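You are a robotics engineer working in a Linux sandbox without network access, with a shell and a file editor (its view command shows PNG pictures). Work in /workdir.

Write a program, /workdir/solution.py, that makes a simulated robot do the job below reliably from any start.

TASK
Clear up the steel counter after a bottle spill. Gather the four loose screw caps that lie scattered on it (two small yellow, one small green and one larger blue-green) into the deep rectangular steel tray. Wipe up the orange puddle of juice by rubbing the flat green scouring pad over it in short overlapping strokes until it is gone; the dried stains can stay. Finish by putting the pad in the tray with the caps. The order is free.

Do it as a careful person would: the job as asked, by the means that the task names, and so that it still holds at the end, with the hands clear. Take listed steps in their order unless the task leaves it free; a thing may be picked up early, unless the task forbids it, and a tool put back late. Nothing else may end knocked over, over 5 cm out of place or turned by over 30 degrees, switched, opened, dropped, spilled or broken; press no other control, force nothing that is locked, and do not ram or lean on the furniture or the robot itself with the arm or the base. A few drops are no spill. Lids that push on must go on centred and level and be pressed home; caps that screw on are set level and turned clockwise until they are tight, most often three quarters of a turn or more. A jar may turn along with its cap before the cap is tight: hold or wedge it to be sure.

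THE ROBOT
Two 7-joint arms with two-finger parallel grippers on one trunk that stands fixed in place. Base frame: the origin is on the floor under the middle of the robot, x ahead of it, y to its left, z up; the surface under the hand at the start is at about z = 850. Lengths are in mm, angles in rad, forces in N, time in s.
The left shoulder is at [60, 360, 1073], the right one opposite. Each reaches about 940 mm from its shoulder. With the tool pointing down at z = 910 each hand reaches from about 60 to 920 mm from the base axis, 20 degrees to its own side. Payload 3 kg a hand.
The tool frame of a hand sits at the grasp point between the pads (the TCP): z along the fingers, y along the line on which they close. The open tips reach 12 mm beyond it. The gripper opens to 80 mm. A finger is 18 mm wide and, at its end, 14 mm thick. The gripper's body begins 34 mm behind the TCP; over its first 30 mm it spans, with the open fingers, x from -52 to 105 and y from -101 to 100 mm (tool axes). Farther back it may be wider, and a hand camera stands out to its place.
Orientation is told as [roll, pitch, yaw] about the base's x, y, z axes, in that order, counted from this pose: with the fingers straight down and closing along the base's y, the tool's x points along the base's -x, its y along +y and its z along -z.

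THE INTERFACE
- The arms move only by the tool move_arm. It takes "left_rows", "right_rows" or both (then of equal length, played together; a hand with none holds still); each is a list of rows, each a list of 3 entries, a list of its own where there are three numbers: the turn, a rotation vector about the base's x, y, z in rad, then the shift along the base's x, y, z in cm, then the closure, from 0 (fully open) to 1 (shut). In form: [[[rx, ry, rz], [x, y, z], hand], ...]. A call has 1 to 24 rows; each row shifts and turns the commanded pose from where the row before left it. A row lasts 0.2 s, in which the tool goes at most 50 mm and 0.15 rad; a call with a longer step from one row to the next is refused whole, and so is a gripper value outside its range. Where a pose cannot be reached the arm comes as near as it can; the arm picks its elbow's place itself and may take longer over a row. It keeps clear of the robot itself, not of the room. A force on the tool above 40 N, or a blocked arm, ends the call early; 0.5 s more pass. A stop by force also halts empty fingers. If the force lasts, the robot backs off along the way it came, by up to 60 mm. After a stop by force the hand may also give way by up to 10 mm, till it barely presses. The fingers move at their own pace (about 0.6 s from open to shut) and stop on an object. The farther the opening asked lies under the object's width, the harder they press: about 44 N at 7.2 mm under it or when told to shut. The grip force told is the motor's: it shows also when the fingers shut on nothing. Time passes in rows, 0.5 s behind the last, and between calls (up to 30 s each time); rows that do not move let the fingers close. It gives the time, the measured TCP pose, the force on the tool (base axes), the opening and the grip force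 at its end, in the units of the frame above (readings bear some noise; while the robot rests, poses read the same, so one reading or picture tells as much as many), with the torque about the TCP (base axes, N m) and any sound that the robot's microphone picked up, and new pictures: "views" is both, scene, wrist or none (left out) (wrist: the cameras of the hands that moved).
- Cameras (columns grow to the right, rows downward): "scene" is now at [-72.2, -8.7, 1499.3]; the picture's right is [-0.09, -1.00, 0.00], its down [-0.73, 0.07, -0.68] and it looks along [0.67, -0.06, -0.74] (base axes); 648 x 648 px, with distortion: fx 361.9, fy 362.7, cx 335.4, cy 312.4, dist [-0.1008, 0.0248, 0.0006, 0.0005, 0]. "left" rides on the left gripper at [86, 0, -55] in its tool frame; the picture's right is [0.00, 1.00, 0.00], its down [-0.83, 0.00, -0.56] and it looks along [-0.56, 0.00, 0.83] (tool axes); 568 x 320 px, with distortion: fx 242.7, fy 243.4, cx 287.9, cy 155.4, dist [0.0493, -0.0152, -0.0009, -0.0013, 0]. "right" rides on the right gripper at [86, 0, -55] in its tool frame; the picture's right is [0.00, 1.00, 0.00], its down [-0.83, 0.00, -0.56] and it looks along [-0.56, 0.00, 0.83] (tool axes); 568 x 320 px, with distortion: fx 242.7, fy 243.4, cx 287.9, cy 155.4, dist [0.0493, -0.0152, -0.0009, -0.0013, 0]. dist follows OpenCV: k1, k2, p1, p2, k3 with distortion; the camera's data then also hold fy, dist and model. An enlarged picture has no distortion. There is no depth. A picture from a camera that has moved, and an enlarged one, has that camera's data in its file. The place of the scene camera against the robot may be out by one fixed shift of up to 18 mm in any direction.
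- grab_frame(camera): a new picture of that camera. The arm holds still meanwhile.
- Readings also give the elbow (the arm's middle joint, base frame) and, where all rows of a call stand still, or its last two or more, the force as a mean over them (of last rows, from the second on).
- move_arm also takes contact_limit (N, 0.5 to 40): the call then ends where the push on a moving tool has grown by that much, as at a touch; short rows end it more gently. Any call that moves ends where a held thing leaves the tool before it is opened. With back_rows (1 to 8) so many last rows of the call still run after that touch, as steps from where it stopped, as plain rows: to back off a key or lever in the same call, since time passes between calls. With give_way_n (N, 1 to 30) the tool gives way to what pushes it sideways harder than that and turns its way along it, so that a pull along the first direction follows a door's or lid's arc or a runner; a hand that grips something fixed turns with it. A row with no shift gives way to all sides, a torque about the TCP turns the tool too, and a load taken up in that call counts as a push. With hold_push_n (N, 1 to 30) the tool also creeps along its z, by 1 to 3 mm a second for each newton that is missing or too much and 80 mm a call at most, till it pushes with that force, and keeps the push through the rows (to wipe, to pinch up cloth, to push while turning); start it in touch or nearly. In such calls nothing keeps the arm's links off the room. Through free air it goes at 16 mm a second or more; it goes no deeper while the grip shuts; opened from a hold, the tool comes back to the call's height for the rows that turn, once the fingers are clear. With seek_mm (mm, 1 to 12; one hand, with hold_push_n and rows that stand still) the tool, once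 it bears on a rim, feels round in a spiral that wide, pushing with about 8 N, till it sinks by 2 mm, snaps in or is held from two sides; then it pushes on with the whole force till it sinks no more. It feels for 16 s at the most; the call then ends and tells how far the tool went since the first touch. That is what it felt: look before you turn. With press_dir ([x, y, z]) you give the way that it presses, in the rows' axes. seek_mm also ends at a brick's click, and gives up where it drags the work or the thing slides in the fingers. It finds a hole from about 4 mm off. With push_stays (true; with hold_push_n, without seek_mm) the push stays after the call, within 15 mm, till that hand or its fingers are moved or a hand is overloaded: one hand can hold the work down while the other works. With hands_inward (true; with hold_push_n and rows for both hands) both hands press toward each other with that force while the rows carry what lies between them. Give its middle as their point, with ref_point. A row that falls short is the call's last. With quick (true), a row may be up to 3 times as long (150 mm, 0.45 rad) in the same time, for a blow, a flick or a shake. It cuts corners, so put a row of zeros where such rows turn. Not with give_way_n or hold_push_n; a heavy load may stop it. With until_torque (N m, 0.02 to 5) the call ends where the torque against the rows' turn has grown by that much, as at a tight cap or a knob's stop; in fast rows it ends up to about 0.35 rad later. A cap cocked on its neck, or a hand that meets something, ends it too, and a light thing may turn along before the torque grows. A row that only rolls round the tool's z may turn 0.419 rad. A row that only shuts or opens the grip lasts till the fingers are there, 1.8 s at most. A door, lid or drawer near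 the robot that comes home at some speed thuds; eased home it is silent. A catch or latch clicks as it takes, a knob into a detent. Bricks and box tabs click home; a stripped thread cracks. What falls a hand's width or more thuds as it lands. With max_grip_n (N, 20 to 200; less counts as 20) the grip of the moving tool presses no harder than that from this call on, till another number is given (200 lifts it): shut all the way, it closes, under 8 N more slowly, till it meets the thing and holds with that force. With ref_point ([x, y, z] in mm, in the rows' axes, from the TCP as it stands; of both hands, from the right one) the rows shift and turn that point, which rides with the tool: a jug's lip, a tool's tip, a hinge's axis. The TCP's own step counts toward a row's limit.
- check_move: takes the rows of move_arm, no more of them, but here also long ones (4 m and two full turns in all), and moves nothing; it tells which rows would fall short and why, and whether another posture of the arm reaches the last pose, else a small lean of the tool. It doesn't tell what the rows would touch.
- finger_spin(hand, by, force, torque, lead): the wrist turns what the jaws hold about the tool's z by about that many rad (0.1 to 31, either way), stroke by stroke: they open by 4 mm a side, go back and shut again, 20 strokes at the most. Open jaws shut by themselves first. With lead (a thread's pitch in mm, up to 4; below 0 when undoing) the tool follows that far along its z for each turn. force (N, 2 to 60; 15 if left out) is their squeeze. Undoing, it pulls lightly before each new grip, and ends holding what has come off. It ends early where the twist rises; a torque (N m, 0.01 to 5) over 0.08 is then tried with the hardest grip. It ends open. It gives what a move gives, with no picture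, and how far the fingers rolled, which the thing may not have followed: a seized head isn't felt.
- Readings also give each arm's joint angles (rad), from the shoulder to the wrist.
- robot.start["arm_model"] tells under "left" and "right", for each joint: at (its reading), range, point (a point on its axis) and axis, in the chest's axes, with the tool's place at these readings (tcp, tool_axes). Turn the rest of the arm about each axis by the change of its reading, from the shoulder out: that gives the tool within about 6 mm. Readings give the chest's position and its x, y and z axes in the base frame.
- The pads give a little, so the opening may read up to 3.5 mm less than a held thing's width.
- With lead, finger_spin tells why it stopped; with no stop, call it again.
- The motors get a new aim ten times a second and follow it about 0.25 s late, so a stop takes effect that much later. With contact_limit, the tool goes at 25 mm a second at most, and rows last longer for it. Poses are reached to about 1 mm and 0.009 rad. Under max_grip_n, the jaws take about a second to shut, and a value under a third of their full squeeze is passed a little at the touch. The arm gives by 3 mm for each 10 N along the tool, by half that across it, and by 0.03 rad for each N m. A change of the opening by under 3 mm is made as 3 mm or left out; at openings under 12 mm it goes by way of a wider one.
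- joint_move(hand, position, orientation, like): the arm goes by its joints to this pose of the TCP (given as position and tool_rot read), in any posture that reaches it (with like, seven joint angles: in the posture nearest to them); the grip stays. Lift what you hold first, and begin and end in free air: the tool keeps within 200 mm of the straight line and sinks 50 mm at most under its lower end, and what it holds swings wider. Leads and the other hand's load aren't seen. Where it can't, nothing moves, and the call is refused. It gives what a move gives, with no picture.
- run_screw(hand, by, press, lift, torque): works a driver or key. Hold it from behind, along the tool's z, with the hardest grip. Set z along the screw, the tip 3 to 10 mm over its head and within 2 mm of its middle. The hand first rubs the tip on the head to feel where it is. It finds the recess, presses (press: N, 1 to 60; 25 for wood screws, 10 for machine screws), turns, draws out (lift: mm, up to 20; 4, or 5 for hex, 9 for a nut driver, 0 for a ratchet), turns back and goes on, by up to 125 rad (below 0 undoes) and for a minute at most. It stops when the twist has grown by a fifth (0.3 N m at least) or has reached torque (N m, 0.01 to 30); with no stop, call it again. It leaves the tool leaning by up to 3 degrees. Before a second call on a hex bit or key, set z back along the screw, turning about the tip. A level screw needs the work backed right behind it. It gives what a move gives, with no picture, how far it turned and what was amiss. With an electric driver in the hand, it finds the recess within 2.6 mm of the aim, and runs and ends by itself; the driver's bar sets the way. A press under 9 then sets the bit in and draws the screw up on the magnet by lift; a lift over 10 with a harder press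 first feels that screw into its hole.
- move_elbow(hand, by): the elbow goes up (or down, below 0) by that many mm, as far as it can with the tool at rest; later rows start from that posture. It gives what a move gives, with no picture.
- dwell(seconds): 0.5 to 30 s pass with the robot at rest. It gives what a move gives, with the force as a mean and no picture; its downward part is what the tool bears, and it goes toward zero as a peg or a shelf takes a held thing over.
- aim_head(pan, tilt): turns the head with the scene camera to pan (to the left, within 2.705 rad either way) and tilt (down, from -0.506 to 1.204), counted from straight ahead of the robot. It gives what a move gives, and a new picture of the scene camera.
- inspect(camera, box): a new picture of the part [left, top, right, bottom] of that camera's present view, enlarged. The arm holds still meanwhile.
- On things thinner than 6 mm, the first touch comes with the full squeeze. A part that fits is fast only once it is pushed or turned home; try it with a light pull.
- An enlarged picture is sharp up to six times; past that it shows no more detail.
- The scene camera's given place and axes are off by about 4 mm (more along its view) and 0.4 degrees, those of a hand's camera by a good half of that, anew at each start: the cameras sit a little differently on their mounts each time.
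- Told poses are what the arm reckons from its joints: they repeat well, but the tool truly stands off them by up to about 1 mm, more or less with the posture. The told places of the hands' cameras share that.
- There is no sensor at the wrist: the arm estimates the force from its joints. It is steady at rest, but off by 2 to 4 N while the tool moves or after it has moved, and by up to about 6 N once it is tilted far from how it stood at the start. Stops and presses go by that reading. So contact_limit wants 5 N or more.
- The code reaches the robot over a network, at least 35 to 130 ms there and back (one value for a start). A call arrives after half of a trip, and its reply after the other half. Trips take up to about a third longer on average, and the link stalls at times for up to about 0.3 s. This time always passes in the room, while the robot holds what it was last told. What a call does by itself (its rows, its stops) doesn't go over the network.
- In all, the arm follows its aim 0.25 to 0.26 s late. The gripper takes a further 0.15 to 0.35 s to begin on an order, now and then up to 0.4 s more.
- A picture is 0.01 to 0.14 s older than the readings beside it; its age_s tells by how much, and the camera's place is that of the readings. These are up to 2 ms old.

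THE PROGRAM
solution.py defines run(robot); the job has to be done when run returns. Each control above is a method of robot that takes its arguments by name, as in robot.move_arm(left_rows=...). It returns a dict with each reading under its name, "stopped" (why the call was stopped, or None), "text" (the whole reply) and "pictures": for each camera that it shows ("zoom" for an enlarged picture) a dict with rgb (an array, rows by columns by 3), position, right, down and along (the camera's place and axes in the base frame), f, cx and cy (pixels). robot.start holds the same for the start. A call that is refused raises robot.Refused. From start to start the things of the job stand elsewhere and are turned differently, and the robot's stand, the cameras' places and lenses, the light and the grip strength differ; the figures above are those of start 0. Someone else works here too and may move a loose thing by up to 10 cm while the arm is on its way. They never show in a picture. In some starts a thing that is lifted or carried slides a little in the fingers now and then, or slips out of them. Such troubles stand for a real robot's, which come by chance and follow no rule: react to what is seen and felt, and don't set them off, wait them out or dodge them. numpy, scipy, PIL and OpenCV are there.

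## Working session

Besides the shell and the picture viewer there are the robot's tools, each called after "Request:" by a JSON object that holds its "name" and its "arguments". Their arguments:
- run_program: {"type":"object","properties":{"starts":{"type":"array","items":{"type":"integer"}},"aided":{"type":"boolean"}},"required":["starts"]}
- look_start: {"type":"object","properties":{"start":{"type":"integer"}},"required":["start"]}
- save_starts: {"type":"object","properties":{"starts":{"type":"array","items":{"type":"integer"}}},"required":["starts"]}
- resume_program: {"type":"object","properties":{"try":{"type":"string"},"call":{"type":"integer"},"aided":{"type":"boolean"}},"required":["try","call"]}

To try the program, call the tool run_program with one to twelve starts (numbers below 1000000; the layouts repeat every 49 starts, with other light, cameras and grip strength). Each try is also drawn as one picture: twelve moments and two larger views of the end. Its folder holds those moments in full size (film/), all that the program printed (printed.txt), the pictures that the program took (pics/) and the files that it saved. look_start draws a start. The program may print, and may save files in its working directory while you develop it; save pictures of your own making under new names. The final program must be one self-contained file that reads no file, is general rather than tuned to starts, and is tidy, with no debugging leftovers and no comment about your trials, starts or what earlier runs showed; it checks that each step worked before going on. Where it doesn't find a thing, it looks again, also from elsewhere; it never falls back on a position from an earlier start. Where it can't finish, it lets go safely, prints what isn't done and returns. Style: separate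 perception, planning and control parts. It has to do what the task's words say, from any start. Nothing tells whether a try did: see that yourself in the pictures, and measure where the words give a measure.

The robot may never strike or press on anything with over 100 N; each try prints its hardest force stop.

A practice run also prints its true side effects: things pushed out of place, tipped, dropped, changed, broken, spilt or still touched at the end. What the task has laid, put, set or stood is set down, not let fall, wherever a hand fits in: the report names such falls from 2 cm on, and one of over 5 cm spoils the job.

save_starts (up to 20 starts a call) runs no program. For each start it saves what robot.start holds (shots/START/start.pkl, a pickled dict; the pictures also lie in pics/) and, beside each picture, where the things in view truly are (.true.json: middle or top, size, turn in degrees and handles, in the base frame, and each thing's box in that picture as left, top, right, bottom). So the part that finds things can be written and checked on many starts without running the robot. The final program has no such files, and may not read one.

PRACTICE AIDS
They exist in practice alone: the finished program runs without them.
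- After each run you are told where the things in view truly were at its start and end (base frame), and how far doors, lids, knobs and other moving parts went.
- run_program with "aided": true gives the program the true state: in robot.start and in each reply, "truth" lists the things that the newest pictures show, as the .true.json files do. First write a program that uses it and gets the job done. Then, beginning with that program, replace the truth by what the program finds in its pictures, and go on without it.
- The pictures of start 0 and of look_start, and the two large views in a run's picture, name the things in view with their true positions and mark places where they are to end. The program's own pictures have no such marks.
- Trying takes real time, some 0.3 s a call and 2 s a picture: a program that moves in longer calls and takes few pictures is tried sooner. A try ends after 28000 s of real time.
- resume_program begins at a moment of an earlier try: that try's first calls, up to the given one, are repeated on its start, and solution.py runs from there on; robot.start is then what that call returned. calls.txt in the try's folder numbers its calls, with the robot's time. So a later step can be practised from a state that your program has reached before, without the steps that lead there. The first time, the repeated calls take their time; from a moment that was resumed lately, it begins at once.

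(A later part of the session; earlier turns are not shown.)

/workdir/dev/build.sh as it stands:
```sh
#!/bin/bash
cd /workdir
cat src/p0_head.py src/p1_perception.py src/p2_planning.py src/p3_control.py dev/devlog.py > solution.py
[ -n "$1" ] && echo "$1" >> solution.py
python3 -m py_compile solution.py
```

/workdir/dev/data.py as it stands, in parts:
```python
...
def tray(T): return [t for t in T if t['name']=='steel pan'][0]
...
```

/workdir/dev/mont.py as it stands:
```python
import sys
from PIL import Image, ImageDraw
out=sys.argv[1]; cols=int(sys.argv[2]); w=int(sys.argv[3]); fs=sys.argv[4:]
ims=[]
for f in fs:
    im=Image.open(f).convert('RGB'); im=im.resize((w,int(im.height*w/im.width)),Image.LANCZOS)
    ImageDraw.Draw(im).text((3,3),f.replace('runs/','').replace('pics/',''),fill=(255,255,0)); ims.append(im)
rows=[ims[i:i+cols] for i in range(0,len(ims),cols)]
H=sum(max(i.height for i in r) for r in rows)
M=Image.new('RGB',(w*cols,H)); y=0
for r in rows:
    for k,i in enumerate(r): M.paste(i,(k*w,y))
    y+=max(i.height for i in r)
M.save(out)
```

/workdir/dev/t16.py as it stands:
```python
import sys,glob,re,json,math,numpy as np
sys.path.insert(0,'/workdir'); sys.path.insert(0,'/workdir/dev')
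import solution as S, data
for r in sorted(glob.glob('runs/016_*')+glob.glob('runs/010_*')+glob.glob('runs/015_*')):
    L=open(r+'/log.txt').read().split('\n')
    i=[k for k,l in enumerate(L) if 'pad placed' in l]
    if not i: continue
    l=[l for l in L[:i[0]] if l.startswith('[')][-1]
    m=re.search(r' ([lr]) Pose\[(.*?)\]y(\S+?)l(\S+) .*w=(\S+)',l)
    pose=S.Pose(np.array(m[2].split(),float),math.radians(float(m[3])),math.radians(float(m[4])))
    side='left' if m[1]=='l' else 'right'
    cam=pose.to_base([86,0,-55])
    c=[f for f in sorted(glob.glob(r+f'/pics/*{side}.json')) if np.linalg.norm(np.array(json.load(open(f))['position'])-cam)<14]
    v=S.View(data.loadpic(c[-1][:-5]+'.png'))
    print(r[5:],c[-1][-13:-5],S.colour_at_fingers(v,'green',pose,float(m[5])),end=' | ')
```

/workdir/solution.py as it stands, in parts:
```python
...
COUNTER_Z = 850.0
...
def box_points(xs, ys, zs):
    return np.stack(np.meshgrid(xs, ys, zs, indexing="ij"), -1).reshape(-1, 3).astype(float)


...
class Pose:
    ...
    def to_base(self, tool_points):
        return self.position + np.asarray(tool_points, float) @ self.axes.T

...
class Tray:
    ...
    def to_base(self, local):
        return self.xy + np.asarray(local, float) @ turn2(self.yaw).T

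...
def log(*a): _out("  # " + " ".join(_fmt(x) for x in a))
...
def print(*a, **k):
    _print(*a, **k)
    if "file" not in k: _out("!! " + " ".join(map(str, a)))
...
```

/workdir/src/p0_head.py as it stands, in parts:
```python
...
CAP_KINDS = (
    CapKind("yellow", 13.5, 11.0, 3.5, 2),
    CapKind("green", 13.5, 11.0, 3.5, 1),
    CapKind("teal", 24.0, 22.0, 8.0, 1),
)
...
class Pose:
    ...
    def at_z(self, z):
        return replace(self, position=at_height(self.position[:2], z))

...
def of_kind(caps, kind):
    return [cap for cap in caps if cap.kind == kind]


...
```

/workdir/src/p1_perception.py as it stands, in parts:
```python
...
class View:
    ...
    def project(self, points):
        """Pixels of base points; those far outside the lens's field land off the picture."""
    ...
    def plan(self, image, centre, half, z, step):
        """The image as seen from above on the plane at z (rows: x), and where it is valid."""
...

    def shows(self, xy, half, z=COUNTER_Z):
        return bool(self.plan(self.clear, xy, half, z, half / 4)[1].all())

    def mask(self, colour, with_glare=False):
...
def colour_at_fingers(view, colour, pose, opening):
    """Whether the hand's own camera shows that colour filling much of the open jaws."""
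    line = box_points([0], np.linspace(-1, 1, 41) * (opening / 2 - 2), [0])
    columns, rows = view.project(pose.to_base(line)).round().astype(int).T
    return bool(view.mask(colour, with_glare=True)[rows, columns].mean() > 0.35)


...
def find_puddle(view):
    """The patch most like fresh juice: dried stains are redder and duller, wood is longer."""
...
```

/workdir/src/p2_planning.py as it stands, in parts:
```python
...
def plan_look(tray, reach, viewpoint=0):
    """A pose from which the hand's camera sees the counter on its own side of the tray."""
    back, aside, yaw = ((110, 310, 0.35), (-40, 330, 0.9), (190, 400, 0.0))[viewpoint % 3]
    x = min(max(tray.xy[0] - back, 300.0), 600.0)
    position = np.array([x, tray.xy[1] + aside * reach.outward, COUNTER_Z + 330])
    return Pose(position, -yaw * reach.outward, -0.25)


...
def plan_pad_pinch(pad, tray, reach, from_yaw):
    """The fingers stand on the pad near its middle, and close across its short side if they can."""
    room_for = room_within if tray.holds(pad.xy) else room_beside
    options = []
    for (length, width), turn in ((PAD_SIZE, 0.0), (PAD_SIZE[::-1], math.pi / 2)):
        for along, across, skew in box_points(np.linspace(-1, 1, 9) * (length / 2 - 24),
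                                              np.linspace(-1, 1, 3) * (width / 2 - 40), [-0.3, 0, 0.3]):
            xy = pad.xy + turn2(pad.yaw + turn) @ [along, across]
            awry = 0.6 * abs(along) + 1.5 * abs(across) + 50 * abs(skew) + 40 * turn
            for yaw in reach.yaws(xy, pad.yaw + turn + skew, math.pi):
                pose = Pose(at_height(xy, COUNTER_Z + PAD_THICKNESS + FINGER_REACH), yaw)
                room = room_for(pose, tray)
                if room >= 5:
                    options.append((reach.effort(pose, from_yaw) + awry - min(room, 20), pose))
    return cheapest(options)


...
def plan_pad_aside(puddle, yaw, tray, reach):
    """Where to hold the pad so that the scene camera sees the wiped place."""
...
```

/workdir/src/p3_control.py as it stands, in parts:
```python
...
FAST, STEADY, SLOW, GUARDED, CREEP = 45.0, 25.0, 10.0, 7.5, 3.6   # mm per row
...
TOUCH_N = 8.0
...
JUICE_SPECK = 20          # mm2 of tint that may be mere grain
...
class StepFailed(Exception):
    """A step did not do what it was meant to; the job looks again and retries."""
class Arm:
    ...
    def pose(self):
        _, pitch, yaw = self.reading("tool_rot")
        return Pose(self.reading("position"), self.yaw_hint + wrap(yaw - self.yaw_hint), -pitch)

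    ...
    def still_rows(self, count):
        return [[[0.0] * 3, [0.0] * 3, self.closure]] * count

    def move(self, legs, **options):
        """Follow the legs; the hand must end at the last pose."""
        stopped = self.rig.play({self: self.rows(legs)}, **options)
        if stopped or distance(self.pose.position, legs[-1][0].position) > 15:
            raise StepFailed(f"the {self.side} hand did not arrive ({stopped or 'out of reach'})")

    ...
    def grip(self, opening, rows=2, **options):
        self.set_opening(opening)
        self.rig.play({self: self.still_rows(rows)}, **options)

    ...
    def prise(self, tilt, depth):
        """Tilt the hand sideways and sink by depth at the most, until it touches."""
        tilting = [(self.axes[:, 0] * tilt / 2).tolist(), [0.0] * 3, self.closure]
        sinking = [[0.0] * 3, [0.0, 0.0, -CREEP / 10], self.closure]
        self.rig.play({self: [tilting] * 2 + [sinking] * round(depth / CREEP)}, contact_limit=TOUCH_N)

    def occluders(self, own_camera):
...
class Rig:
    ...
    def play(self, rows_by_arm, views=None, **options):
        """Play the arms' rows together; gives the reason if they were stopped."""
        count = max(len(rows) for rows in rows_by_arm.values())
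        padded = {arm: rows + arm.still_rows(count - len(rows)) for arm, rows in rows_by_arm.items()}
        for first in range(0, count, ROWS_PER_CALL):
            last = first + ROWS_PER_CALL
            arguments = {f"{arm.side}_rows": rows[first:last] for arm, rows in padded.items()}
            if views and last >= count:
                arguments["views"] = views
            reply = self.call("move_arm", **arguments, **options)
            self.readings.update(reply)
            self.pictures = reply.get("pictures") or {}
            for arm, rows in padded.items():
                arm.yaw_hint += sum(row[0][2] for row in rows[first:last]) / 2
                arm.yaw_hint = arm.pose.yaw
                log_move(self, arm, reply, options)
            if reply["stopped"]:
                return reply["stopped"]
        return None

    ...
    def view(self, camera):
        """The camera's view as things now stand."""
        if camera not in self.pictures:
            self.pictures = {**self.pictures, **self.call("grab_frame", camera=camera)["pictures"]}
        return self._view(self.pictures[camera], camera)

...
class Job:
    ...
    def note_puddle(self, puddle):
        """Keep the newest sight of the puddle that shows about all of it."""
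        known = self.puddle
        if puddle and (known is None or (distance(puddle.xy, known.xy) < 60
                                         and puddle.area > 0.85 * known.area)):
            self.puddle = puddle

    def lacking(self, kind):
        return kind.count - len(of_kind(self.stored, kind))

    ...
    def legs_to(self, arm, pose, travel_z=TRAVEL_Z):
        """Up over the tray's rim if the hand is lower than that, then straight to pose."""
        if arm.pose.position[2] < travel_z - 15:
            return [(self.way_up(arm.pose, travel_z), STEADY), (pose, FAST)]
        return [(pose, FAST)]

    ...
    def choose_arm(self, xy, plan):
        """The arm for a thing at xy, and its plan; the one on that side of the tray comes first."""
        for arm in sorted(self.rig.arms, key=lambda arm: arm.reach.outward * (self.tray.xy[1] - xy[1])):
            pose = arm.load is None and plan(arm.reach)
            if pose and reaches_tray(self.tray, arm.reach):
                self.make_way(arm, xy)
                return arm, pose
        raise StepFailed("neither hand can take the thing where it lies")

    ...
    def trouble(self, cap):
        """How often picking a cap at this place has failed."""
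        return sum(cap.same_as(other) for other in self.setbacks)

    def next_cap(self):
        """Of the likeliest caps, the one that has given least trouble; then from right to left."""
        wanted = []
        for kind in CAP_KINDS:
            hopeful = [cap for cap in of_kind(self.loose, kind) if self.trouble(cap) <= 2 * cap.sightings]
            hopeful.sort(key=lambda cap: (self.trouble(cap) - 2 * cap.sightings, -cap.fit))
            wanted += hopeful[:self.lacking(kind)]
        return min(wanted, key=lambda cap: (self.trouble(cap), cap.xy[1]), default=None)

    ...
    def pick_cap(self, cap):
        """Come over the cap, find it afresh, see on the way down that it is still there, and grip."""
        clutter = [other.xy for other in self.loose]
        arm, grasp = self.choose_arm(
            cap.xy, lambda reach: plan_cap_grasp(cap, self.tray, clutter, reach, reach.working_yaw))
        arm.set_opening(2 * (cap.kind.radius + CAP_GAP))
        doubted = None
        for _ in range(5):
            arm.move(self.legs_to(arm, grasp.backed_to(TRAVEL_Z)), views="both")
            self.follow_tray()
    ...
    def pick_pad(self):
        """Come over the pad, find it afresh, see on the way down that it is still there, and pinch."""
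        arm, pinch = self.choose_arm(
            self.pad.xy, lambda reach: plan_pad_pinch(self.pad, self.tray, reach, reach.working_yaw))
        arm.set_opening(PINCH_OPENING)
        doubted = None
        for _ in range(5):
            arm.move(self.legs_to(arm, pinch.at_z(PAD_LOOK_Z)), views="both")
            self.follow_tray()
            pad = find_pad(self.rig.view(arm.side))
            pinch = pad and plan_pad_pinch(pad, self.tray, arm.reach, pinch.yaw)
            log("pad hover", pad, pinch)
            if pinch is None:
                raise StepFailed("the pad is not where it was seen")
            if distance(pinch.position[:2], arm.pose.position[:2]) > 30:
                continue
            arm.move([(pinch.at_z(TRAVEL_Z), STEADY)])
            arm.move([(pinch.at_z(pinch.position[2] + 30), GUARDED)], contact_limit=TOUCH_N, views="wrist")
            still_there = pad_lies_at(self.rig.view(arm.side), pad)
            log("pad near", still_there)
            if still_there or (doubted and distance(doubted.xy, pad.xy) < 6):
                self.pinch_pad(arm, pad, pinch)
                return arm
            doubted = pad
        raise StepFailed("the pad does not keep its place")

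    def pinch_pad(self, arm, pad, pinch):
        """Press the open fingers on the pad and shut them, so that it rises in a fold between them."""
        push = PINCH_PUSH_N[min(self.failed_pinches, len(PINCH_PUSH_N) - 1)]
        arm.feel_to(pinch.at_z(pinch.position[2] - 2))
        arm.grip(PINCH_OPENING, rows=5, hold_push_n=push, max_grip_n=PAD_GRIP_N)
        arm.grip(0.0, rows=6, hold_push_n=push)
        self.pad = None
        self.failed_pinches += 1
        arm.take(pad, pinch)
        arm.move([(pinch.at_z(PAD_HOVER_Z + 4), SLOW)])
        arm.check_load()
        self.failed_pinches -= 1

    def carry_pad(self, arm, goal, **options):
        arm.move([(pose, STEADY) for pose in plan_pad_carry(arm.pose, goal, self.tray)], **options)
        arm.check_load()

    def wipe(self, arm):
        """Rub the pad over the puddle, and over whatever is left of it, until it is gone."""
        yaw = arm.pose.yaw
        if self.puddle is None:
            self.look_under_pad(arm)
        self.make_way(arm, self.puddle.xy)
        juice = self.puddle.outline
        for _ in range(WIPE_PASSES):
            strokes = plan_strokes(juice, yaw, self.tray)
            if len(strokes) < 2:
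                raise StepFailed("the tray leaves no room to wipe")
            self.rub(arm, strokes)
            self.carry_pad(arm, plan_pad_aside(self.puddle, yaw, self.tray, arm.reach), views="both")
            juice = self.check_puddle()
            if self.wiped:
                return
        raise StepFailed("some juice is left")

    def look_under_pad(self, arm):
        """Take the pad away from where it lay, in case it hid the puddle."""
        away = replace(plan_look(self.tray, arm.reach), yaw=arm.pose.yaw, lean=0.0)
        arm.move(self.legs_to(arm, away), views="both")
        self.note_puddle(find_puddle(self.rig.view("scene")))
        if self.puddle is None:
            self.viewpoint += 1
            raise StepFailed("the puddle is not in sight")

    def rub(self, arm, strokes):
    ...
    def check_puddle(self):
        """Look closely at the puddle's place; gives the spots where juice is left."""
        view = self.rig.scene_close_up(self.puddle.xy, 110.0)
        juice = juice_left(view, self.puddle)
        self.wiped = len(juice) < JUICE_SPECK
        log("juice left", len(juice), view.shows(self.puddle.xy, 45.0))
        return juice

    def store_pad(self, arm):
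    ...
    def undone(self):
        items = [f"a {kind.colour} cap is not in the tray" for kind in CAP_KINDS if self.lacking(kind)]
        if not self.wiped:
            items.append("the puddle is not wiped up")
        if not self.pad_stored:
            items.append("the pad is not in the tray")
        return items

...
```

```bash
cd /workdir; sed -n '/# rest/,/!!/p' runs/020_start492/log.txt | cut -c1-150 | head -50; python3 dev/mont.py dev/m0.png 3 400 $(ls runs/020_start492/pics/*left.png | sed -n 5,10p)
```

```text
  # rest Pose[ 630.2 -168.6  868. ]y-92l6 17.20 675.42
[142] t=32.7 l Pose[ 630.5 -168.4 1009.8]y-92l6 F=[0.1 0.2 0.4] w=3.3 g=33.3  
      T lid[498, 80, 855] steel[650, -155, 900]y-2 lid[528, -400, 855] lid[628, -410, 861] lid[598, 90, 855] scour[630, -172, 991]
  # tray fit Tray[ 652.5 -155.8]177.4 1.36 0.56
[250] t=40.1 l Pose[ 631.5 -169.5  876.9]y-92l6 F=[-0.2  0.3  3.1] w=3.3 g=33.3 cont8.0 stopped in row 23 (left hand): the force on the tool changed b
[264] t=41.1 l Pose[ 629.7 -168.8  890.3]y-92l6 F=[1.7 0.2 2. ] w=3.3 g=33.0  
[281] t=42.9 l Pose[ 630.5 -168.7  889.4]y-92l6 F=[ 0.5  0.6 -0.4] w=79.5 g=0.4  
[292] t=44.5 l Pose[ 629.7 -168.9 1010.1]y-92l6 F=[ 0.6 -1.2 -0.1] w=79.9 g=0.8  
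      T lid[498, 80, 855] steel[650, -155, 900]y-2 lid[528, -400, 855] lid[628, -410, 861] lid[598, 90, 855] scour[632, -171, 999]
  # PAD WEDGED
[325] t=48.5 l Pose[ 629.7 -169.  1009.9]y-92l6 F=[ 0.6 -0.8  0.1] w=3.0 g=33.9  
  # rest Pose[ 630.2 -168.6  868. ]y-92l6 17.20 675.42
[334] t=49.3 l Pose[ 630.9 -168.2 1009.8]y-92l6 F=[ 0.2 -0.6 -0.7] w=3.0 g=33.6  
      T lid[498, 80, 855] steel[650, -155, 900]y-2 lid[528, -400, 855] lid[628, -410, 861] lid[598, 90, 855] scour[630, -173, 1001]
  # tray fit Tray[ 652.7 -157.9]176.8 1.40 0.62
[406] t=56.3 l Pose[ 631.2 -169.3  881. ]y-92l6 F=[-0.7  0.1  4.5] w=3.0 g=32.9 cont8.0 stopped in row 23 (left hand): the force on the tool changed b
[419] t=57.5 l Pose[ 630.4 -169.4  876.9]y-92l6 F=[ 0.  -0.8  8.7] w=3.0 g=33.0 hold12.0 
[441] t=60.0 l Pose[ 630.1 -169.8  867. ]y-92l6 F=[-1.6  1.6 11.5] w=79.9 g=0.1 hold12.0 
[447] t=61.0 l Pose[ 630.2 -169.8  867. ]y-92l6 F=[-1.6  1.6 11.5] w=79.9 g=0.0  
[459] t=62.9 l Pose[ 630.2 -169.1 1003.3]y-92l6 F=[ 0.7 -1.2  0.1] w=79.9 g=0.0  
      T lid[498, 80, 855] steel[650, -155, 900]y-2 lid[528, -400, 855] lid[628, -410, 861] lid[598, 90, 855] scour[634, -180, 1013]
  # pad placed None
!! Looking again: the pad does not lie in the tray.
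```

View /workdir/dev/m0.png

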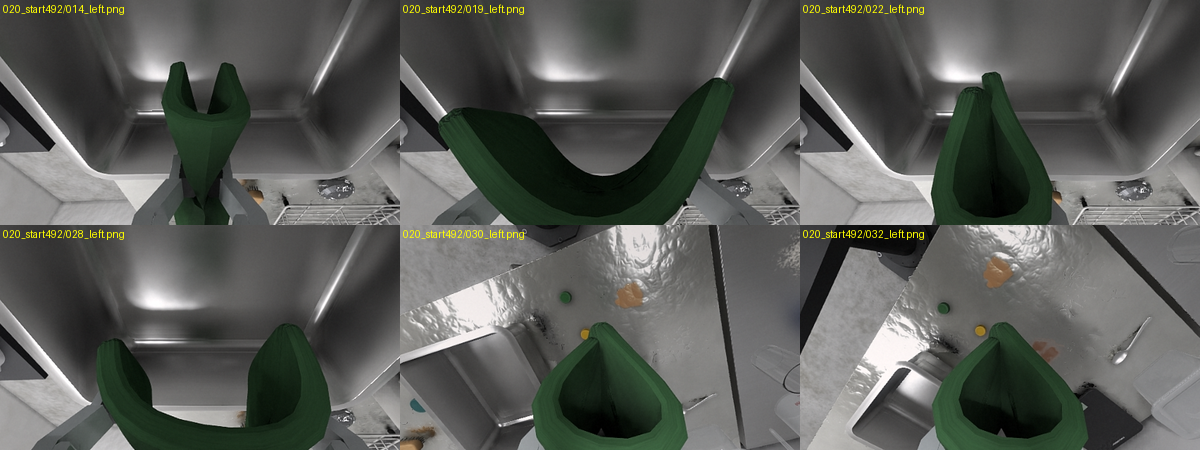

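```bash
cd /workdir; python3 - <<'E'
def sub(p,a,b):
    s=open(p).read(); assert s.count(a)==1,(p,a,s.count(a)); open(p,'w').write(s.replace(a,b))
P1,P2,P3='src/p1_perception.py','src/p2_planning.py','src/p3_control.py'
sub(P1,'''    line = box_points([0], np.linspace(-1, 1, 41) * (opening / 2 - 2), [0])
    columns, rows = view.project(pose.to_base(line)).round().astype(int).T
    return bool(view.mask(colour, with_glare=True)[rows, columns].mean() > 0.35)
''','''    lines = box_points([0], np.linspace(-1, 1, 41) * (opening / 2 - 2), [0, -8]).reshape(-1, 2, 3)
    pixels = view.project(pose.to_base(lines)).astype(np.float32)
    filled = cv2.remap(view.mask(colour, with_glare=True), pixels, None, cv2.INTER_NEAREST)
    return bool(filled.mean(0).max() > 0.35)
''')
sub(P2,'+ 40 * turn','+ 200 * turn')
sub(P1,'''    def shows(self, xy, half, z=COUNTER_Z):
        return bool(self.plan(self.clear, xy, half, z, half / 4)[1].all())
''','''    def shows(self, xy, half):
        """Whether the counter round xy lies in the picture, with no arm in front of it."""
        return bool(self.plan(self.clear, xy, half, COUNTER_Z, half / 4)[1].all())
''')
sub(P3,'''        self.wiped = len(juice) < JUICE_SPECK
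        log("juice left", len(juice), view.shows(self.puddle.xy, 45.0))
''','''        log("juice left", len(juice), view.shows(self.puddle.xy, 45.0))
        self.wiped = len(juice) < JUICE_SPECK
''')
E
dev/build.sh; sed -i "s#glob.glob('runs/016_\*')#glob.glob('runs/020_*')+glob.glob('runs/016_*')#" dev/t16.py; python3 dev/t16.py; echo; grep -n "CLINGS" -r runs/01[1-4]*/log.txt | head; awk 'length>100{print FILENAME": "FNR": "length}' src/*.py; python3 -m pyflakes solution.py 2>&1 | head
```

```text
010_start104583 092_left False | 010_start12309 074_left False | 010_start220028 073_left False | 010_start30394 072_left False | 010_start343068 130_left False | 010_start451310 128_left False | 010_start58717 071_left False | 010_start600026 073_left False | 010_start7015 073_left False | 010_start731004 073_left False | 010_start77779 116_left False | 010_start888884 071_left False | 015_start1006 054_left False | 015_start1028 029_left False | 015_start1030 081_left False | 015_start1033 085_left False | 015_start492 063_left False | 015_start545 089_left False | 016_start1042 082_left True | 016_start2021 083_left False | 016_start3061 080_left False | 016_start4979 084_left False | 016_start597 079_left False | 016_start9825 080_left False | 020_start1042 019_left False | 020_start2021 019_left False | 020_start492 028_left True | 020_start597 019_left False | 
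src/p2_planning.py: 189: 104
src/p3_control.py: 128: 102
src/p3_control.py: 170: 101
src/p3_control.py: 284: 140
src/p3_control.py: 346: 104
src/p3_control.py: 420: 106
src/p3_control.py: 453: 102
src/p3_control.py: 533: 103
src/p3_control.py: 535: 101
src/p3_control.py: 549: 107
src/p3_control.py: 559: 103
src/p3_control.py: 587: 101
src/p3_control.py: 656: 103
python3.13: No module named pyflakes
```

```bash
cd /workdir; python3 - <<'E'
def sub(p,a,b):
    s=open(p).read(); assert s.count(a)==1,(p,a,s.count(a)); open(p,'w').write(s.replace(a,b))
P1,P2,P3='src/p1_perception.py','src/p2_planning.py','src/p3_control.py'
sub(P3,'''        if self.puddle is None:
            self.look_under_pad(arm)
''','''        if self.puddle is None:
            self.note_puddle(find_puddle(self.look_past_pad(arm)))
        if self.puddle is None:
            self.viewpoint += 1
            raise StepFailed("the puddle is not in sight")
''')
sub(P3,'''            self.carry_pad(arm, plan_pad_aside(self.puddle, yaw, self.tray, arm.reach), views="both")
            juice = self.check_puddle()
''','''            aside = plan_pad_aside(self.puddle, yaw, self.tray, arm.reach)
            self.carry_pad(arm, aside, views="both")
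            if not self.rig.view("scene").shows(self.puddle.xy, 45.0):
                self.look_past_pad(arm)
            juice = self.check_puddle()
''')
sub(P3,'''    def look_under_pad(self, arm):
        """Take the pad away from where it lay, in case it hid the puddle."""
        away = replace(plan_look(self.tray, arm.reach), yaw=arm.pose.yaw, lean=0.0)
        arm.move(self.legs_to(arm, away), views="both")
        self.note_puddle(find_puddle(self.rig.view("scene")))
        if self.puddle is None:
            self.viewpoint += 1
            raise StepFailed("the puddle is not in sight")
''','''    def look_past_pad(self, arm):
        """The scene camera's view with the pad lifted well out of the way."""
        away = replace(plan_look(self.tray, arm.reach), yaw=arm.pose.yaw, lean=0.0)
        arm.move(self.legs_to(arm, away), views="both")
        return self.rig.view("scene")
''')
sub(P2,'''        for along, across, skew in box_points(np.linspace(-1, 1, 9) * (length / 2 - 24),
                                              np.linspace(-1, 1, 3) * (width / 2 - 40), [-0.3, 0, 0.3]):
''','''        offsets = box_points(np.linspace(-1, 1, 9) * (length / 2 - 24),
                             np.linspace(-1, 1, 3) * (width / 2 - 40), [-0.3, 0, 0.3])
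        for along, across, skew in offsets:
''')
sub(P3,'''        self.rig.play({self: [tilting] * 2 + [sinking] * round(depth / CREEP)}, contact_limit=TOUCH_N)
''','''        rows = [tilting] * 2 + [sinking] * round(depth / CREEP)
        self.rig.play({self: rows}, contact_limit=TOUCH_N)
''')
sub(P3,'''        padded = {arm: rows + arm.still_rows(count - len(rows)) for arm, rows in rows_by_arm.items()}
''','''        padded = {arm: rows + arm.still_rows(count - len(rows))
                  for arm, rows in rows_by_arm.items()}
''')
sub(P3,'''        for arm in sorted(self.rig.arms, key=lambda arm: arm.reach.outward * (self.tray.xy[1] - xy[1])):
''','''        to_left = xy[1] - self.tray.xy[1]
        for arm in sorted(self.rig.arms, key=lambda arm: -arm.reach.outward * to_left):
''')
sub(P3,'''            hopeful = [cap for cap in of_kind(self.loose, kind) if self.trouble(cap) <= 2 * cap.sightings]
''','''            hopeful = [cap for cap in of_kind(self.loose, kind)
                       if self.trouble(cap) <= 2 * cap.sightings]
''')
sub(P3,'"""Come over the cap, find it afresh, see on the way down that it is still there, and grip."""','"""Come over the cap, find it afresh, check it on the way down, and grip it."""')
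sub(P3,'"""Come over the pad, find it afresh, see on the way down that it is still there, and pinch."""','"""Come over the pad, find it afresh, check it on the way down, and pinch it."""')
sub(P3,'''        arm, pinch = self.choose_arm(
            self.pad.xy, lambda reach: plan_pad_pinch(self.pad, self.tray, reach, reach.working_yaw))
''','''        pad = self.pad
        arm, pinch = self.choose_arm(
            pad.xy, lambda reach: plan_pad_pinch(pad, self.tray, reach, reach.working_yaw))
''')
sub(P3,'''            arm.move([(pinch.at_z(pinch.position[2] + 30), GUARDED)], contact_limit=TOUCH_N, views="wrist")
''','''            near = pinch.at_z(pinch.position[2] + 30)
            arm.move([(near, GUARDED)], contact_limit=TOUCH_N, views="wrist")
''')
sub(P3,'"""Press the open fingers on the pad and shut them, so that it rises in a fold between them."""','"""Press the open fingers on the pad and shut them, so that a fold rises between them."""')
sub(P3,'''        items = [f"a {kind.colour} cap is not in the tray" for kind in CAP_KINDS if self.lacking(kind)]
''','''        items = [f"a {kind.colour} cap is not in the tray"
                 for kind in CAP_KINDS if self.lacking(kind)]
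''')
E
cat > dev/final.sh <<'E'
#!/bin/bash
cd /workdir
cat src/p0_head.py src/p1_perception.py src/p2_planning.py src/p3_control.py | grep -vE '^\s+log(_move)?\(' > solution.py
python3 -m py_compile solution.py
python3 - <<'P'
import ast,re
s=open('solution.py').read(); t=ast.parse(s)
names=set()
for n in ast.walk(t):
    if isinstance(n,(ast.FunctionDef,ast.ClassDef)): names.add(n.name)
    if isinstance(n,ast.Name) and isinstance(n.ctx,ast.Store): names.add(n.id)
    if isinstance(n,ast.Attribute) and isinstance(n.ctx,ast.Store): names.add(n.attr)
    if isinstance(n,ast.arg): names.add(n.arg)
    if isinstance(n,ast.alias): names.add((n.asname or n.name).split('.')[0])
print('used once:',[n for n in names if len(re.findall(r'\b'+n+r'\b',s))<2])
print('long:',[i+1 for i,l in enumerate(s.split('\n')) if len(l)>100], 'lines',s.count('\n'))
P
E
chmod +x dev/final.sh; dev/final.sh; grep -n "log(\|open(\|print(" solution.py; grep -n -B3 -A3 '^# ---' solution.py | cut -c1-90
```

```text
used once: []
long: [] lines 1457
194:        self.log_grey = np.log(rgb.mean(2) + 0.05)
1441:                print(f"Looking again: {failure}.")
1451:                print("The caps and the pad are in the tray, and the puddle is wiped up.")
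1453:        print("Not done: " + "; ".join(self.undone()) + ".")
48-)
49-
50-
51:# --------------------------------------------------------------------------- geometry
52-
53-def turn2(angle):
54-    c, s = math.cos(angle), math.sin(angle)
--
164-    area: float
165-
166-
167:# ------------------------------------------------------------------------- perception
168-
169-# Hue range in degrees and least saturation, after white balance.
170-COLOURS = {
--
515-    return None if stayed else found
516-
517-
518:# --------------------------------------------------------------------------- planning
519-
520-TRAVEL_Z = RIM_Z + 45.0
521-PAD_TRAVEL_Z = RIM_Z + 60.0
--
771-    return cheapest(options)
772-
773-
774:# ---------------------------------------------------------------------------- control
775-
776-FAST, STEADY, SLOW, GUARDED, CREEP = 45.0, 25.0, 10.0, 7.5, 3.6   # mm per row
777-CREEP_LENGTH = 21.0
```

Request:
{"name": "run_program", "arguments": {"starts": [196052,38081,604919,2712,784068,44562,343367,979979]}}

```text
start 196052: the program ran to its end; ended at 181 s after 67 calls; force stops 0; side effects: none; picture: runs/021_start196052/film.png
truly, at the start (base frame, mm): lid middle [400.0, 80.0, 855.0], turned -90.0 degrees; steel pan middle [493.0, -164.0, 900.0], turned 178.0 degrees; lid middle [430.0, -400.0, 855.0], turned -90.0 degrees; lid middle [530.0, -410.0, 861.0], turned -90.0 degrees; lid middle [500.0, 90.0, 855.0], turned -90.0 degrees; scouring pad middle [650.0, 170.0, 855.0]; side plate middle [950.0, -130.0, 1460.0], turned -113.0 degrees; side plate middle [950.0, -130.0, 1466.0], turned -69.0 degrees; side plate middle [950.0, -130.0, 1472.0], turned -88.0 degrees; side plate middle [950.0, -130.0, 1479.0], turned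 -115.0 degrees
truly, at the end (base frame, mm): steel pan middle [493.0, -164.0, 900.0], turned 178.0 degrees; lid middle [463.0, -155.0, 859.0], turned -78.0 degrees; lid middle [529.0, -117.0, 865.0], turned -89.0 degrees; lid middle [451.0, -190.0, 859.0], turned -91.0 degrees; scouring pad middle [526.0, -183.0, 874.0]; nail brush middle [640.0, -550.0, 867.0], turned -102.0 degrees
truly, parts that move: kitchen scale tare button slides from 0 (shut) to 2 (open) mm: -0 at the start, -0 to -0 on the way, -0 at the end; fridge power switch turns from -9 (shut) to 9 (open) degrees: 9 at the start, 9 to 9 on the way, 9 at the end; fridge thermostat dial turns from -60 (shut) to 60 (open) degrees: 0 at the start, 0 to 0 on the way, 0 at the end; first fridge door turns from 0 (shut) to 105 (open) degrees: 0 at the start, 0 to 0 on the way, 0 at the end
The caps and the pad are in the tray, and the puddle is wiped up.

start 38081: the program ran to its end; ended at 186 s after 67 calls; force stops 0; side effects: none; picture: runs/021_start38081/film.png
truly, at the start (base frame, mm): lid middle [320.0, 80.0, 855.0], turned -90.0 degrees; steel pan middle [517.0, -131.0, 900.0], turned 157.0 degrees; lid middle [350.0, -400.0, 855.0], turned -90.0 degrees; lid middle [450.0, -410.0, 861.0], turned -90.0 degrees; lid middle [420.0, 90.0, 855.0], turned -90.0 degrees; scouring pad middle [600.0, 170.0, 855.0]; teaspoon middle [730.0, 300.0, 857.0], turned -80.0 degrees; clear tub lid middle [880.0, 290.0, 956.0], turned -87.0 degrees; dinner plate middle [900.0, 140.0, 1462.0], turned -113.0 degrees; dinner plate middle [900.0, 140.0, 1469.0], turned -69.0 degrees; dinner plate middle [900.0, 140.0, 1475.0], turned -88.0 degrees; dinner plate middle [900.0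, 140.0, 1481.0], turned -115.0 degrees; hand scoop middle [780.0, -170.0, 871.0], turned -85.0 degrees; used mug middle [810.0, -370.0, 897.0], turned 110.0 degrees; mug middle [840.0, -330.0, 1497.0], turned -140.0 degrees; sanitiser bottle trigger middle [923.0, -434.0, 1075.0], turned to -0.0 degrees (shut 0.0, open 20.0)
truly, at the end (base frame, mm): lid middle [460.0, -165.0, 859.0], turned -162.0 degrees; steel pan middle [517.0, -131.0, 900.0], turned 157.0 degrees; lid middle [485.0, -109.0, 859.0], turned -103.0 degrees; lid middle [572.0, -100.0, 865.0], turned -96.0 degrees; scouring pad middle [534.0, -160.0, 873.0]; nail brush middle [560.0, -550.0, 867.0], turned -102.0 degrees
truly, parts that move: sanitiser bottle trigger turns from 0 (shut) to 20 (open) degrees: -0 at the start, -0 to -0 on the way, -0 at the end; kitchen scale tare button slides from 0 (shut) to 2 (open) mm: -0 at the start, -0 to -0 on the way, -0 at the end; fridge power switch turns from -9 (shut) to 9 (open) degrees: 9 at the start, 9 to 9 on the way, 9 at the end; fridge thermostat dial turns from -60 (shut) to 60 (open) degrees: 0 at the start, 0 to 0 on the way, 0 at the end; first fridge door turns from 0 (shut) to 105 (open) degrees: 0 at the start, 0 to 0 on the way, 0 at the end
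The caps and the pad are in the tray, and the puddle is wiped up.

start 604919: the program ran to its end; ended at 180 s after 66 calls; force stops 0; side effects: none; picture: runs/021_start604919/film.png
truly, at the start (base frame, mm): lid middle [441.0, 80.0, 855.0], turned -90.0 degrees; steel pan middle [588.0, -189.0, 900.0], turned 178.0 degrees; lid middle [471.0, -400.0, 855.0], turned -90.0 degrees; lid middle [571.0, -410.0, 861.0], turned -90.0 degrees; lid middle [541.0, 90.0, 855.0], turned -90.0 degrees; scouring pad middle [650.0, 170.0, 855.0]
truly, at the end (base frame, mm): steel pan middle [588.0, -189.0, 900.0], turned 178.0 degrees; lid middle [644.0, -183.0, 859.0], turned -112.0 degrees; lid middle [567.0, -144.0, 865.0], turned -91.0 degrees; scouring pad middle [575.0, -203.0, 874.0]; nail brush middle [681.0, -550.0, 867.0], turned -102.0 degrees
truly, parts that move: kitchen scale tare button slides from 0 (shut) to 2 (open) mm: -0 at the start, -0 to -0 on the way, -0 at the end; fridge power switch turns from -9 (shut) to 9 (open) degrees: 9 at the start, 9 to 9 on the way, 9 at the end; fridge thermostat dial turns from -60 (shut) to 60 (open) degrees: 0 at the start, 0 to 0 on the way, 0 at the end; first fridge door turns from 0 (shut) to 105 (open) degrees: 0 at the start, 0 to 0 on the way, 0 at the end
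The caps and the pad are in the tray, and the puddle is wiped up.

start 2712: the program ran to its end; ended at 448 s after 155 calls; force stops 0; side effects: none; picture: runs/021_start2712/film.png
truly, at the start (base frame, mm): lid middle [436.0, 80.0, 855.0], turned -90.0 degrees; steel pan middle [611.0, -155.0, 900.0], turned 58.0 degrees; lid middle [466.0, -400.0, 855.0], turned -90.0 degrees; lid middle [566.0, -410.0, 861.0], turned -90.0 degrees; lid middle [536.0, 90.0, 855.0], turned -90.0 degrees; scouring pad middle [700.0, 170.0, 855.0]; teaspoon middle [846.0, 300.0, 857.0], turned -80.0 degrees; clear tub lid middle [996.0, 290.0, 956.0], turned -87.0 degrees; dinner plate middle [1000.0, 140.0, 1462.0], turned -113.0 degrees
truly, at the end (base frame, mm): lid middle [436.0, 80.0, 855.0], turned -90.0 degrees; steel pan middle [611.0, -155.0, 900.0], turned 58.0 degrees; lid middle [662.0, -156.0, 859.0], turned 160.0 degrees; lid middle [561.0, -153.0, 865.0], turned -9.0 degrees; lid middle [536.0, 90.0, 855.0], turned -90.0 degrees; scouring pad middle [700.0, 170.0, 855.0]; nail brush middle [676.0, -550.0, 867.0], turned -102.0 degrees
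truly, parts that move: kitchen scale tare button slides from 0 (shut) to 2 (open) mm: -0 at the start, -0 to -0 on the way, -0 at the end; fridge power switch turns from -9 (shut) to 9 (open) degrees: 9 at the start, 9 to 9 on the way, 9 at the end; fridge thermostat dial turns from -60 (shut) to 60 (open) degrees: 0 at the start, 0 to 0 on the way, 0 at the end; first fridge door turns from 0 (shut) to 105 (open) degrees: 0 at the start, 0 to 0 on the way, 0 at the end
Looking again: the green cap is not where it was seen.
Looking again: the green cap is not where it was seen.
Looking again: the yellow cap is not where it was seen.
Looking again: the green cap is not where it was seen.
Looking again: the green cap is not where it was seen.
Looking again: the yellow cap is not where it was seen.
Looking again: the green cap is not where it was seen.
Looking again: the green cap is not where it was seen.
Looking again: the pad is not where it was seen.
Looking again: the pad is not where it was seen.
Looking again: the pad is not where it was seen.
Looking again: the pad is not where it was seen.
Looking again: the pad is not where it was seen.
Looking again: the pad is not where it was seen.
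Looking again: the pad is not where it was seen.
Looking again: the pad is not where it was seen.
Looking again: the yellow cap is not where it was seen.
Looking again: the yellow cap is not where it was seen.
Looking again: the yellow cap is not where it was seen.
Looking again: a cap is not in sight.
Looking again: the green cap is not where it was seen.
Looking again: the green cap is not where it was seen.
Looking again: a cap is not in sight.
Looking again: a cap is not in sight.
Looking again: the pad is not where it was seen.
Looking again: the pad is not where it was seen.
Looking again: the pad is not where it was seen.
Looking again: the pad is not where it was seen.
Looking again: the pad is not where it was seen.
Looking again: the pad is not where it was seen.
Looking again: the pad is not where it was seen.
Looking again: the pad is not where it was seen.
Not done: a yellow cap is not in the tray; a green cap is not in the tray; the puddle is not wiped up; the pad is not in the tray.

start 784068: the program ran to its end; ended at 186 s after 66 calls; force stops 0; side effects: none; picture: runs/021_start784068/film.png
truly, at the start (base frame, mm): lid middle [436.0, 80.0, 855.0], turned -90.0 degrees; steel pan middle [548.0, -215.0, 900.0], turned -5.0 degrees; lid middle [466.0, -400.0, 855.0], turned -90.0 degrees; lid middle [566.0, -410.0, 861.0], turned -90.0 degrees; lid middle [536.0, 90.0, 855.0], turned -90.0 degrees; scouring pad middle [650.0, 170.0, 855.0]; dinner plate middle [950.0, 140.0, 1462.0], turned -113.0 degrees; dinner plate middle [950.0, 140.0, 1469.0], turned -69.0 degrees; dinner plate middle [950.0, 140.0, 1475.0], turned -88.0 degrees; dinner plate middle [950.0, 140.0, 1481.0], turned -115.0 degrees
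truly, at the end (base frame, mm): steel pan middle [548.0, -215.0, 900.0], turned -5.0 degrees; lid middle [486.0, -201.0, 859.0], turned -82.0 degrees; lid middle [595.0, -161.0, 865.0], turned -81.0 degrees; scouring pad middle [521.0, -224.0, 871.0]; nail brush middle [676.0, -550.0, 867.0], turned -102.0 degrees
truly, parts that move: kitchen scale tare button slides from 0 (shut) to 2 (open) mm: -0 at the start, -0 to -0 on the way, -0 at the end; fridge power switch turns from -9 (shut) to 9 (open) degrees: 9 at the start, 9 to 9 on the way, 9 at the end; fridge thermostat dial turns from -60 (shut) to 60 (open) degrees: 0 at the start, 0 to 0 on the way, 0 at the end; first fridge door turns from 0 (shut) to 105 (open) degrees: 0 at the start, 0 to 0 on the way, 0 at the end
The caps and the pad are in the tray, and the puddle is wiped up.

start 44562: the program ran to its end; ended at 180 s after 67 calls; force stops 0; side effects: none; picture: runs/021_start44562/film.png
truly, at the start (base frame, mm): lid middle [325.0, 80.0, 855.0], turned -90.0 degrees; steel pan middle [472.0, -177.0, 900.0], turned -177.0 degrees; lid middle [355.0, -400.0, 855.0], turned -90.0 degrees; lid middle [455.0, -410.0, 861.0], turned -90.0 degrees; lid middle [425.0, 90.0, 855.0], turned -90.0 degrees; scouring pad middle [600.0, 170.0, 855.0]; nail brush middle [565.0, -550.0, 867.0], turned -102.0 degrees; dinner plate middle [900.0, 140.0, 1462.0], turned -113.0 degrees; sanitiser bottle trigger middle [928.0, -433.0, 1075.0], turned to -0.0 degrees (shut 0.0, open 20.0); dinner plate middle [900.0, 140.0, 1469.0], turned -69.0 degrees; dinner plate middle [900.0, 140.0, 1475.0], turned -88.0 degrees; used mug middle [815.0, -370.0, 897.0], turned 110.0 degrees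; dinner plate middle [900.0, 140.0, 1481.0], turned -115.0 degrees; mug middle [840.0, -330.0, 1497.0], turned -140.0 degrees; steel scourer middle [832.0, -500.0, 866.0]; mug middle [840.0, -460.0, 1497.0], turned -157.0 degrees
truly, at the end (base frame, mm): lid middle [523.0, -224.0, 859.0], turned -32.0 degrees; steel pan middle [472.0, -177.0, 900.0], turned -177.0 degrees; lid middle [520.0, -163.0, 859.0], turned -111.0 degrees; lid middle [450.0, -131.0, 865.0], turned -100.0 degrees; lid middle [418.0, -198.0, 859.0], turned -91.0 degrees; scouring pad middle [454.0, -191.0, 872.0]; nail brush middle [565.0, -550.0, 867.0], turned -102.0 degrees
truly, parts that move: sanitiser bottle trigger turns from 0 (shut) to 20 (open) degrees: -0 at the start, -0 to -0 on the way, -0 at the end; kitchen scale tare button slides from 0 (shut) to 2 (open) mm: -0 at the start, -0 to -0 on the way, -0 at the end; fridge power switch turns from -9 (shut) to 9 (open) degrees: 9 at the start, 9 to 9 on the way, 9 at the end; fridge thermostat dial turns from -60 (shut) to 60 (open) degrees: 0 at the start, 0 to 0 on the way, 0 at the end; first fridge door turns from 0 (shut) to 105 (open) degrees: 0 at the start, 0 to 0 on the way, 0 at the end
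The caps and the pad are in the tray, and the puddle is wiped up.

start 343367: the program ran to its end; ended at 184 s after 67 calls; force stops 0; side effects: none; picture: runs/021_start343367/film.png
truly, at the start (base frame, mm): lid middle [333.0, 30.0, 855.0], turned -90.0 degrees; steel pan middle [466.0, -214.0, 900.0], turned 1.0 degrees; lid middle [363.0, -450.0, 855.0], turned -90.0 degrees; lid middle [463.0, -460.0, 861.0], turned -90.0 degrees; lid middle [433.0, 40.0, 855.0], turned -90.0 degrees; scouring pad middle [600.0, 120.0, 855.0]; nail brush middle [573.0, -600.0, 867.0], turned -102.0 degrees; dinner plate middle [900.0, 90.0, 1462.0], turned -113.0 degrees; dinner plate middle [900.0, 90.0, 1469.0], turned -69.0 degrees; used mug middle [823.0, -420.0, 897.0], turned 110.0 degrees; dinner plate middle [900.0, 90.0, 1475.0], turned -88.0 degrees; dinner plate middle [900.0, 90.0, 1481.0], turned -115.0 degrees; sanitiser bottle trigger middle [937.0, -483.0, 1075.0], turned to -0.0 degrees (shut 0.0, open 20.0); teaspoon middle [743.0, 250.0, 857.0], turned -80.0 degrees; kitchen scale tare button middle [787.0, -35.0, 869.0], slid to -0.0 (shut 0.0, open 2.0); clear tub lid middle [893.0, 240.0, 956.0], turned -87.0 degrees
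truly, at the end (base frame, mm): steel pan middle [466.0, -214.0, 900.0], turned 1.0 degrees; lid middle [506.0, -205.0, 859.0], turned -101.0 degrees; lid middle [435.0, -165.0, 865.0], turned -97.0 degrees; lid middle [512.0, -243.0, 859.0], turned -82.0 degrees; scouring pad middle [441.0, -233.0, 882.0]; nail brush middle [573.0, -600.0, 867.0], turned -102.0 degrees
truly, parts that move: sanitiser bottle trigger turns from 0 (shut) to 20 (open) degrees: -0 at the start, -0 to -0 on the way, -0 at the end; kitchen scale tare button slides from 0 (shut) to 2 (open) mm: -0 at the start, -0 to -0 on the way, -0 at the end; fridge power switch turns from -9 (shut) to 9 (open) degrees: 9 at the start, 9 to 9 on the way, 9 at the end; fridge thermostat dial turns from -60 (shut) to 60 (open) degrees: 0 at the start, 0 to 0 on the way, 0 at the end; first fridge door turns from 0 (shut) to 105 (open) degrees: 0 at the start, 0 to 0 on the way, 0 at the end
The caps and the pad are in the tray, and the puddle is wiped up.

start 979979: the program ran to its end; ended at 192 s after 67 calls; force stops 0; side effects: none; picture: runs/021_start979979/film.png
truly, at the start (base frame, mm): lid middle [447.0, 80.0, 855.0], turned -90.0 degrees; steel pan middle [530.0, -156.0, 900.0], turned -75.0 degrees; lid middle [477.0, -400.0, 855.0], turned -90.0 degrees; lid middle [577.0, -410.0, 861.0], turned -90.0 degrees; lid middle [547.0, 90.0, 855.0], turned -90.0 degrees; scouring pad middle [650.0, 170.0, 855.0]; dinner plate middle [950.0, 140.0, 1462.0], turned -113.0 degrees; dinner plate middle [950.0, 140.0, 1469.0], turned -69.0 degrees; dinner plate middle [950.0, 140.0, 1475.0], turned -88.0 degrees
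truly, at the end (base frame, mm): lid middle [507.0, -105.0, 859.0], turned 179.0 degrees; steel pan middle [530.0, -156.0, 900.0], turned -75.0 degrees; lid middle [504.0, -211.0, 859.0], turned 29.0 degrees; lid middle [569.0, -120.0, 865.0], turned 176.0 degrees; lid middle [558.0, -204.0, 859.0], turned -8.0 degrees; scouring pad middle [515.0, -143.0, 871.0]; nail brush middle [687.0, -550.0, 867.0], turned -102.0 degrees
truly, parts that move: kitchen scale tare button slides from 0 (shut) to 2 (open) mm: -0 at the start, -0 to -0 on the way, -0 at the end; fridge power switch turns from -9 (shut) to 9 (open) degrees: 9 at the start, 9 to 9 on the way, 9 at the end; fridge thermostat dial turns from -60 (shut) to 60 (open) degrees: 0 at the start, 0 to 0 on the way, 0 at the end; first fridge door turns from 0 (shut) to 105 (open) degrees: 0 at the start, 0 to 0 on the way, 0 at the end
The caps and the pad are in the tray, and the puddle is wiped up.
```

```bash
cd /workdir; ls runs/021_start2712/pics/*left.png | head -12 | xargs -n1 basename | tr '\n' ' '; P=runs/021_start2712/pics; L=($(ls $P/*left.png)); python3 dev/mont.py dev/m0.png 2 568 ${L[1]} ${L[3]} $(ls $P/*right.png | sed -n 2p) $(ls $P/*right.png | sed -n 5p)
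```

```text
000_left.png 001_left.png 029_left.png 030_left.png 034_left.png 035_left.png 039_left.png 040_left.png 044_left.png 045_left.png 049_left.png 050_left.png 
```

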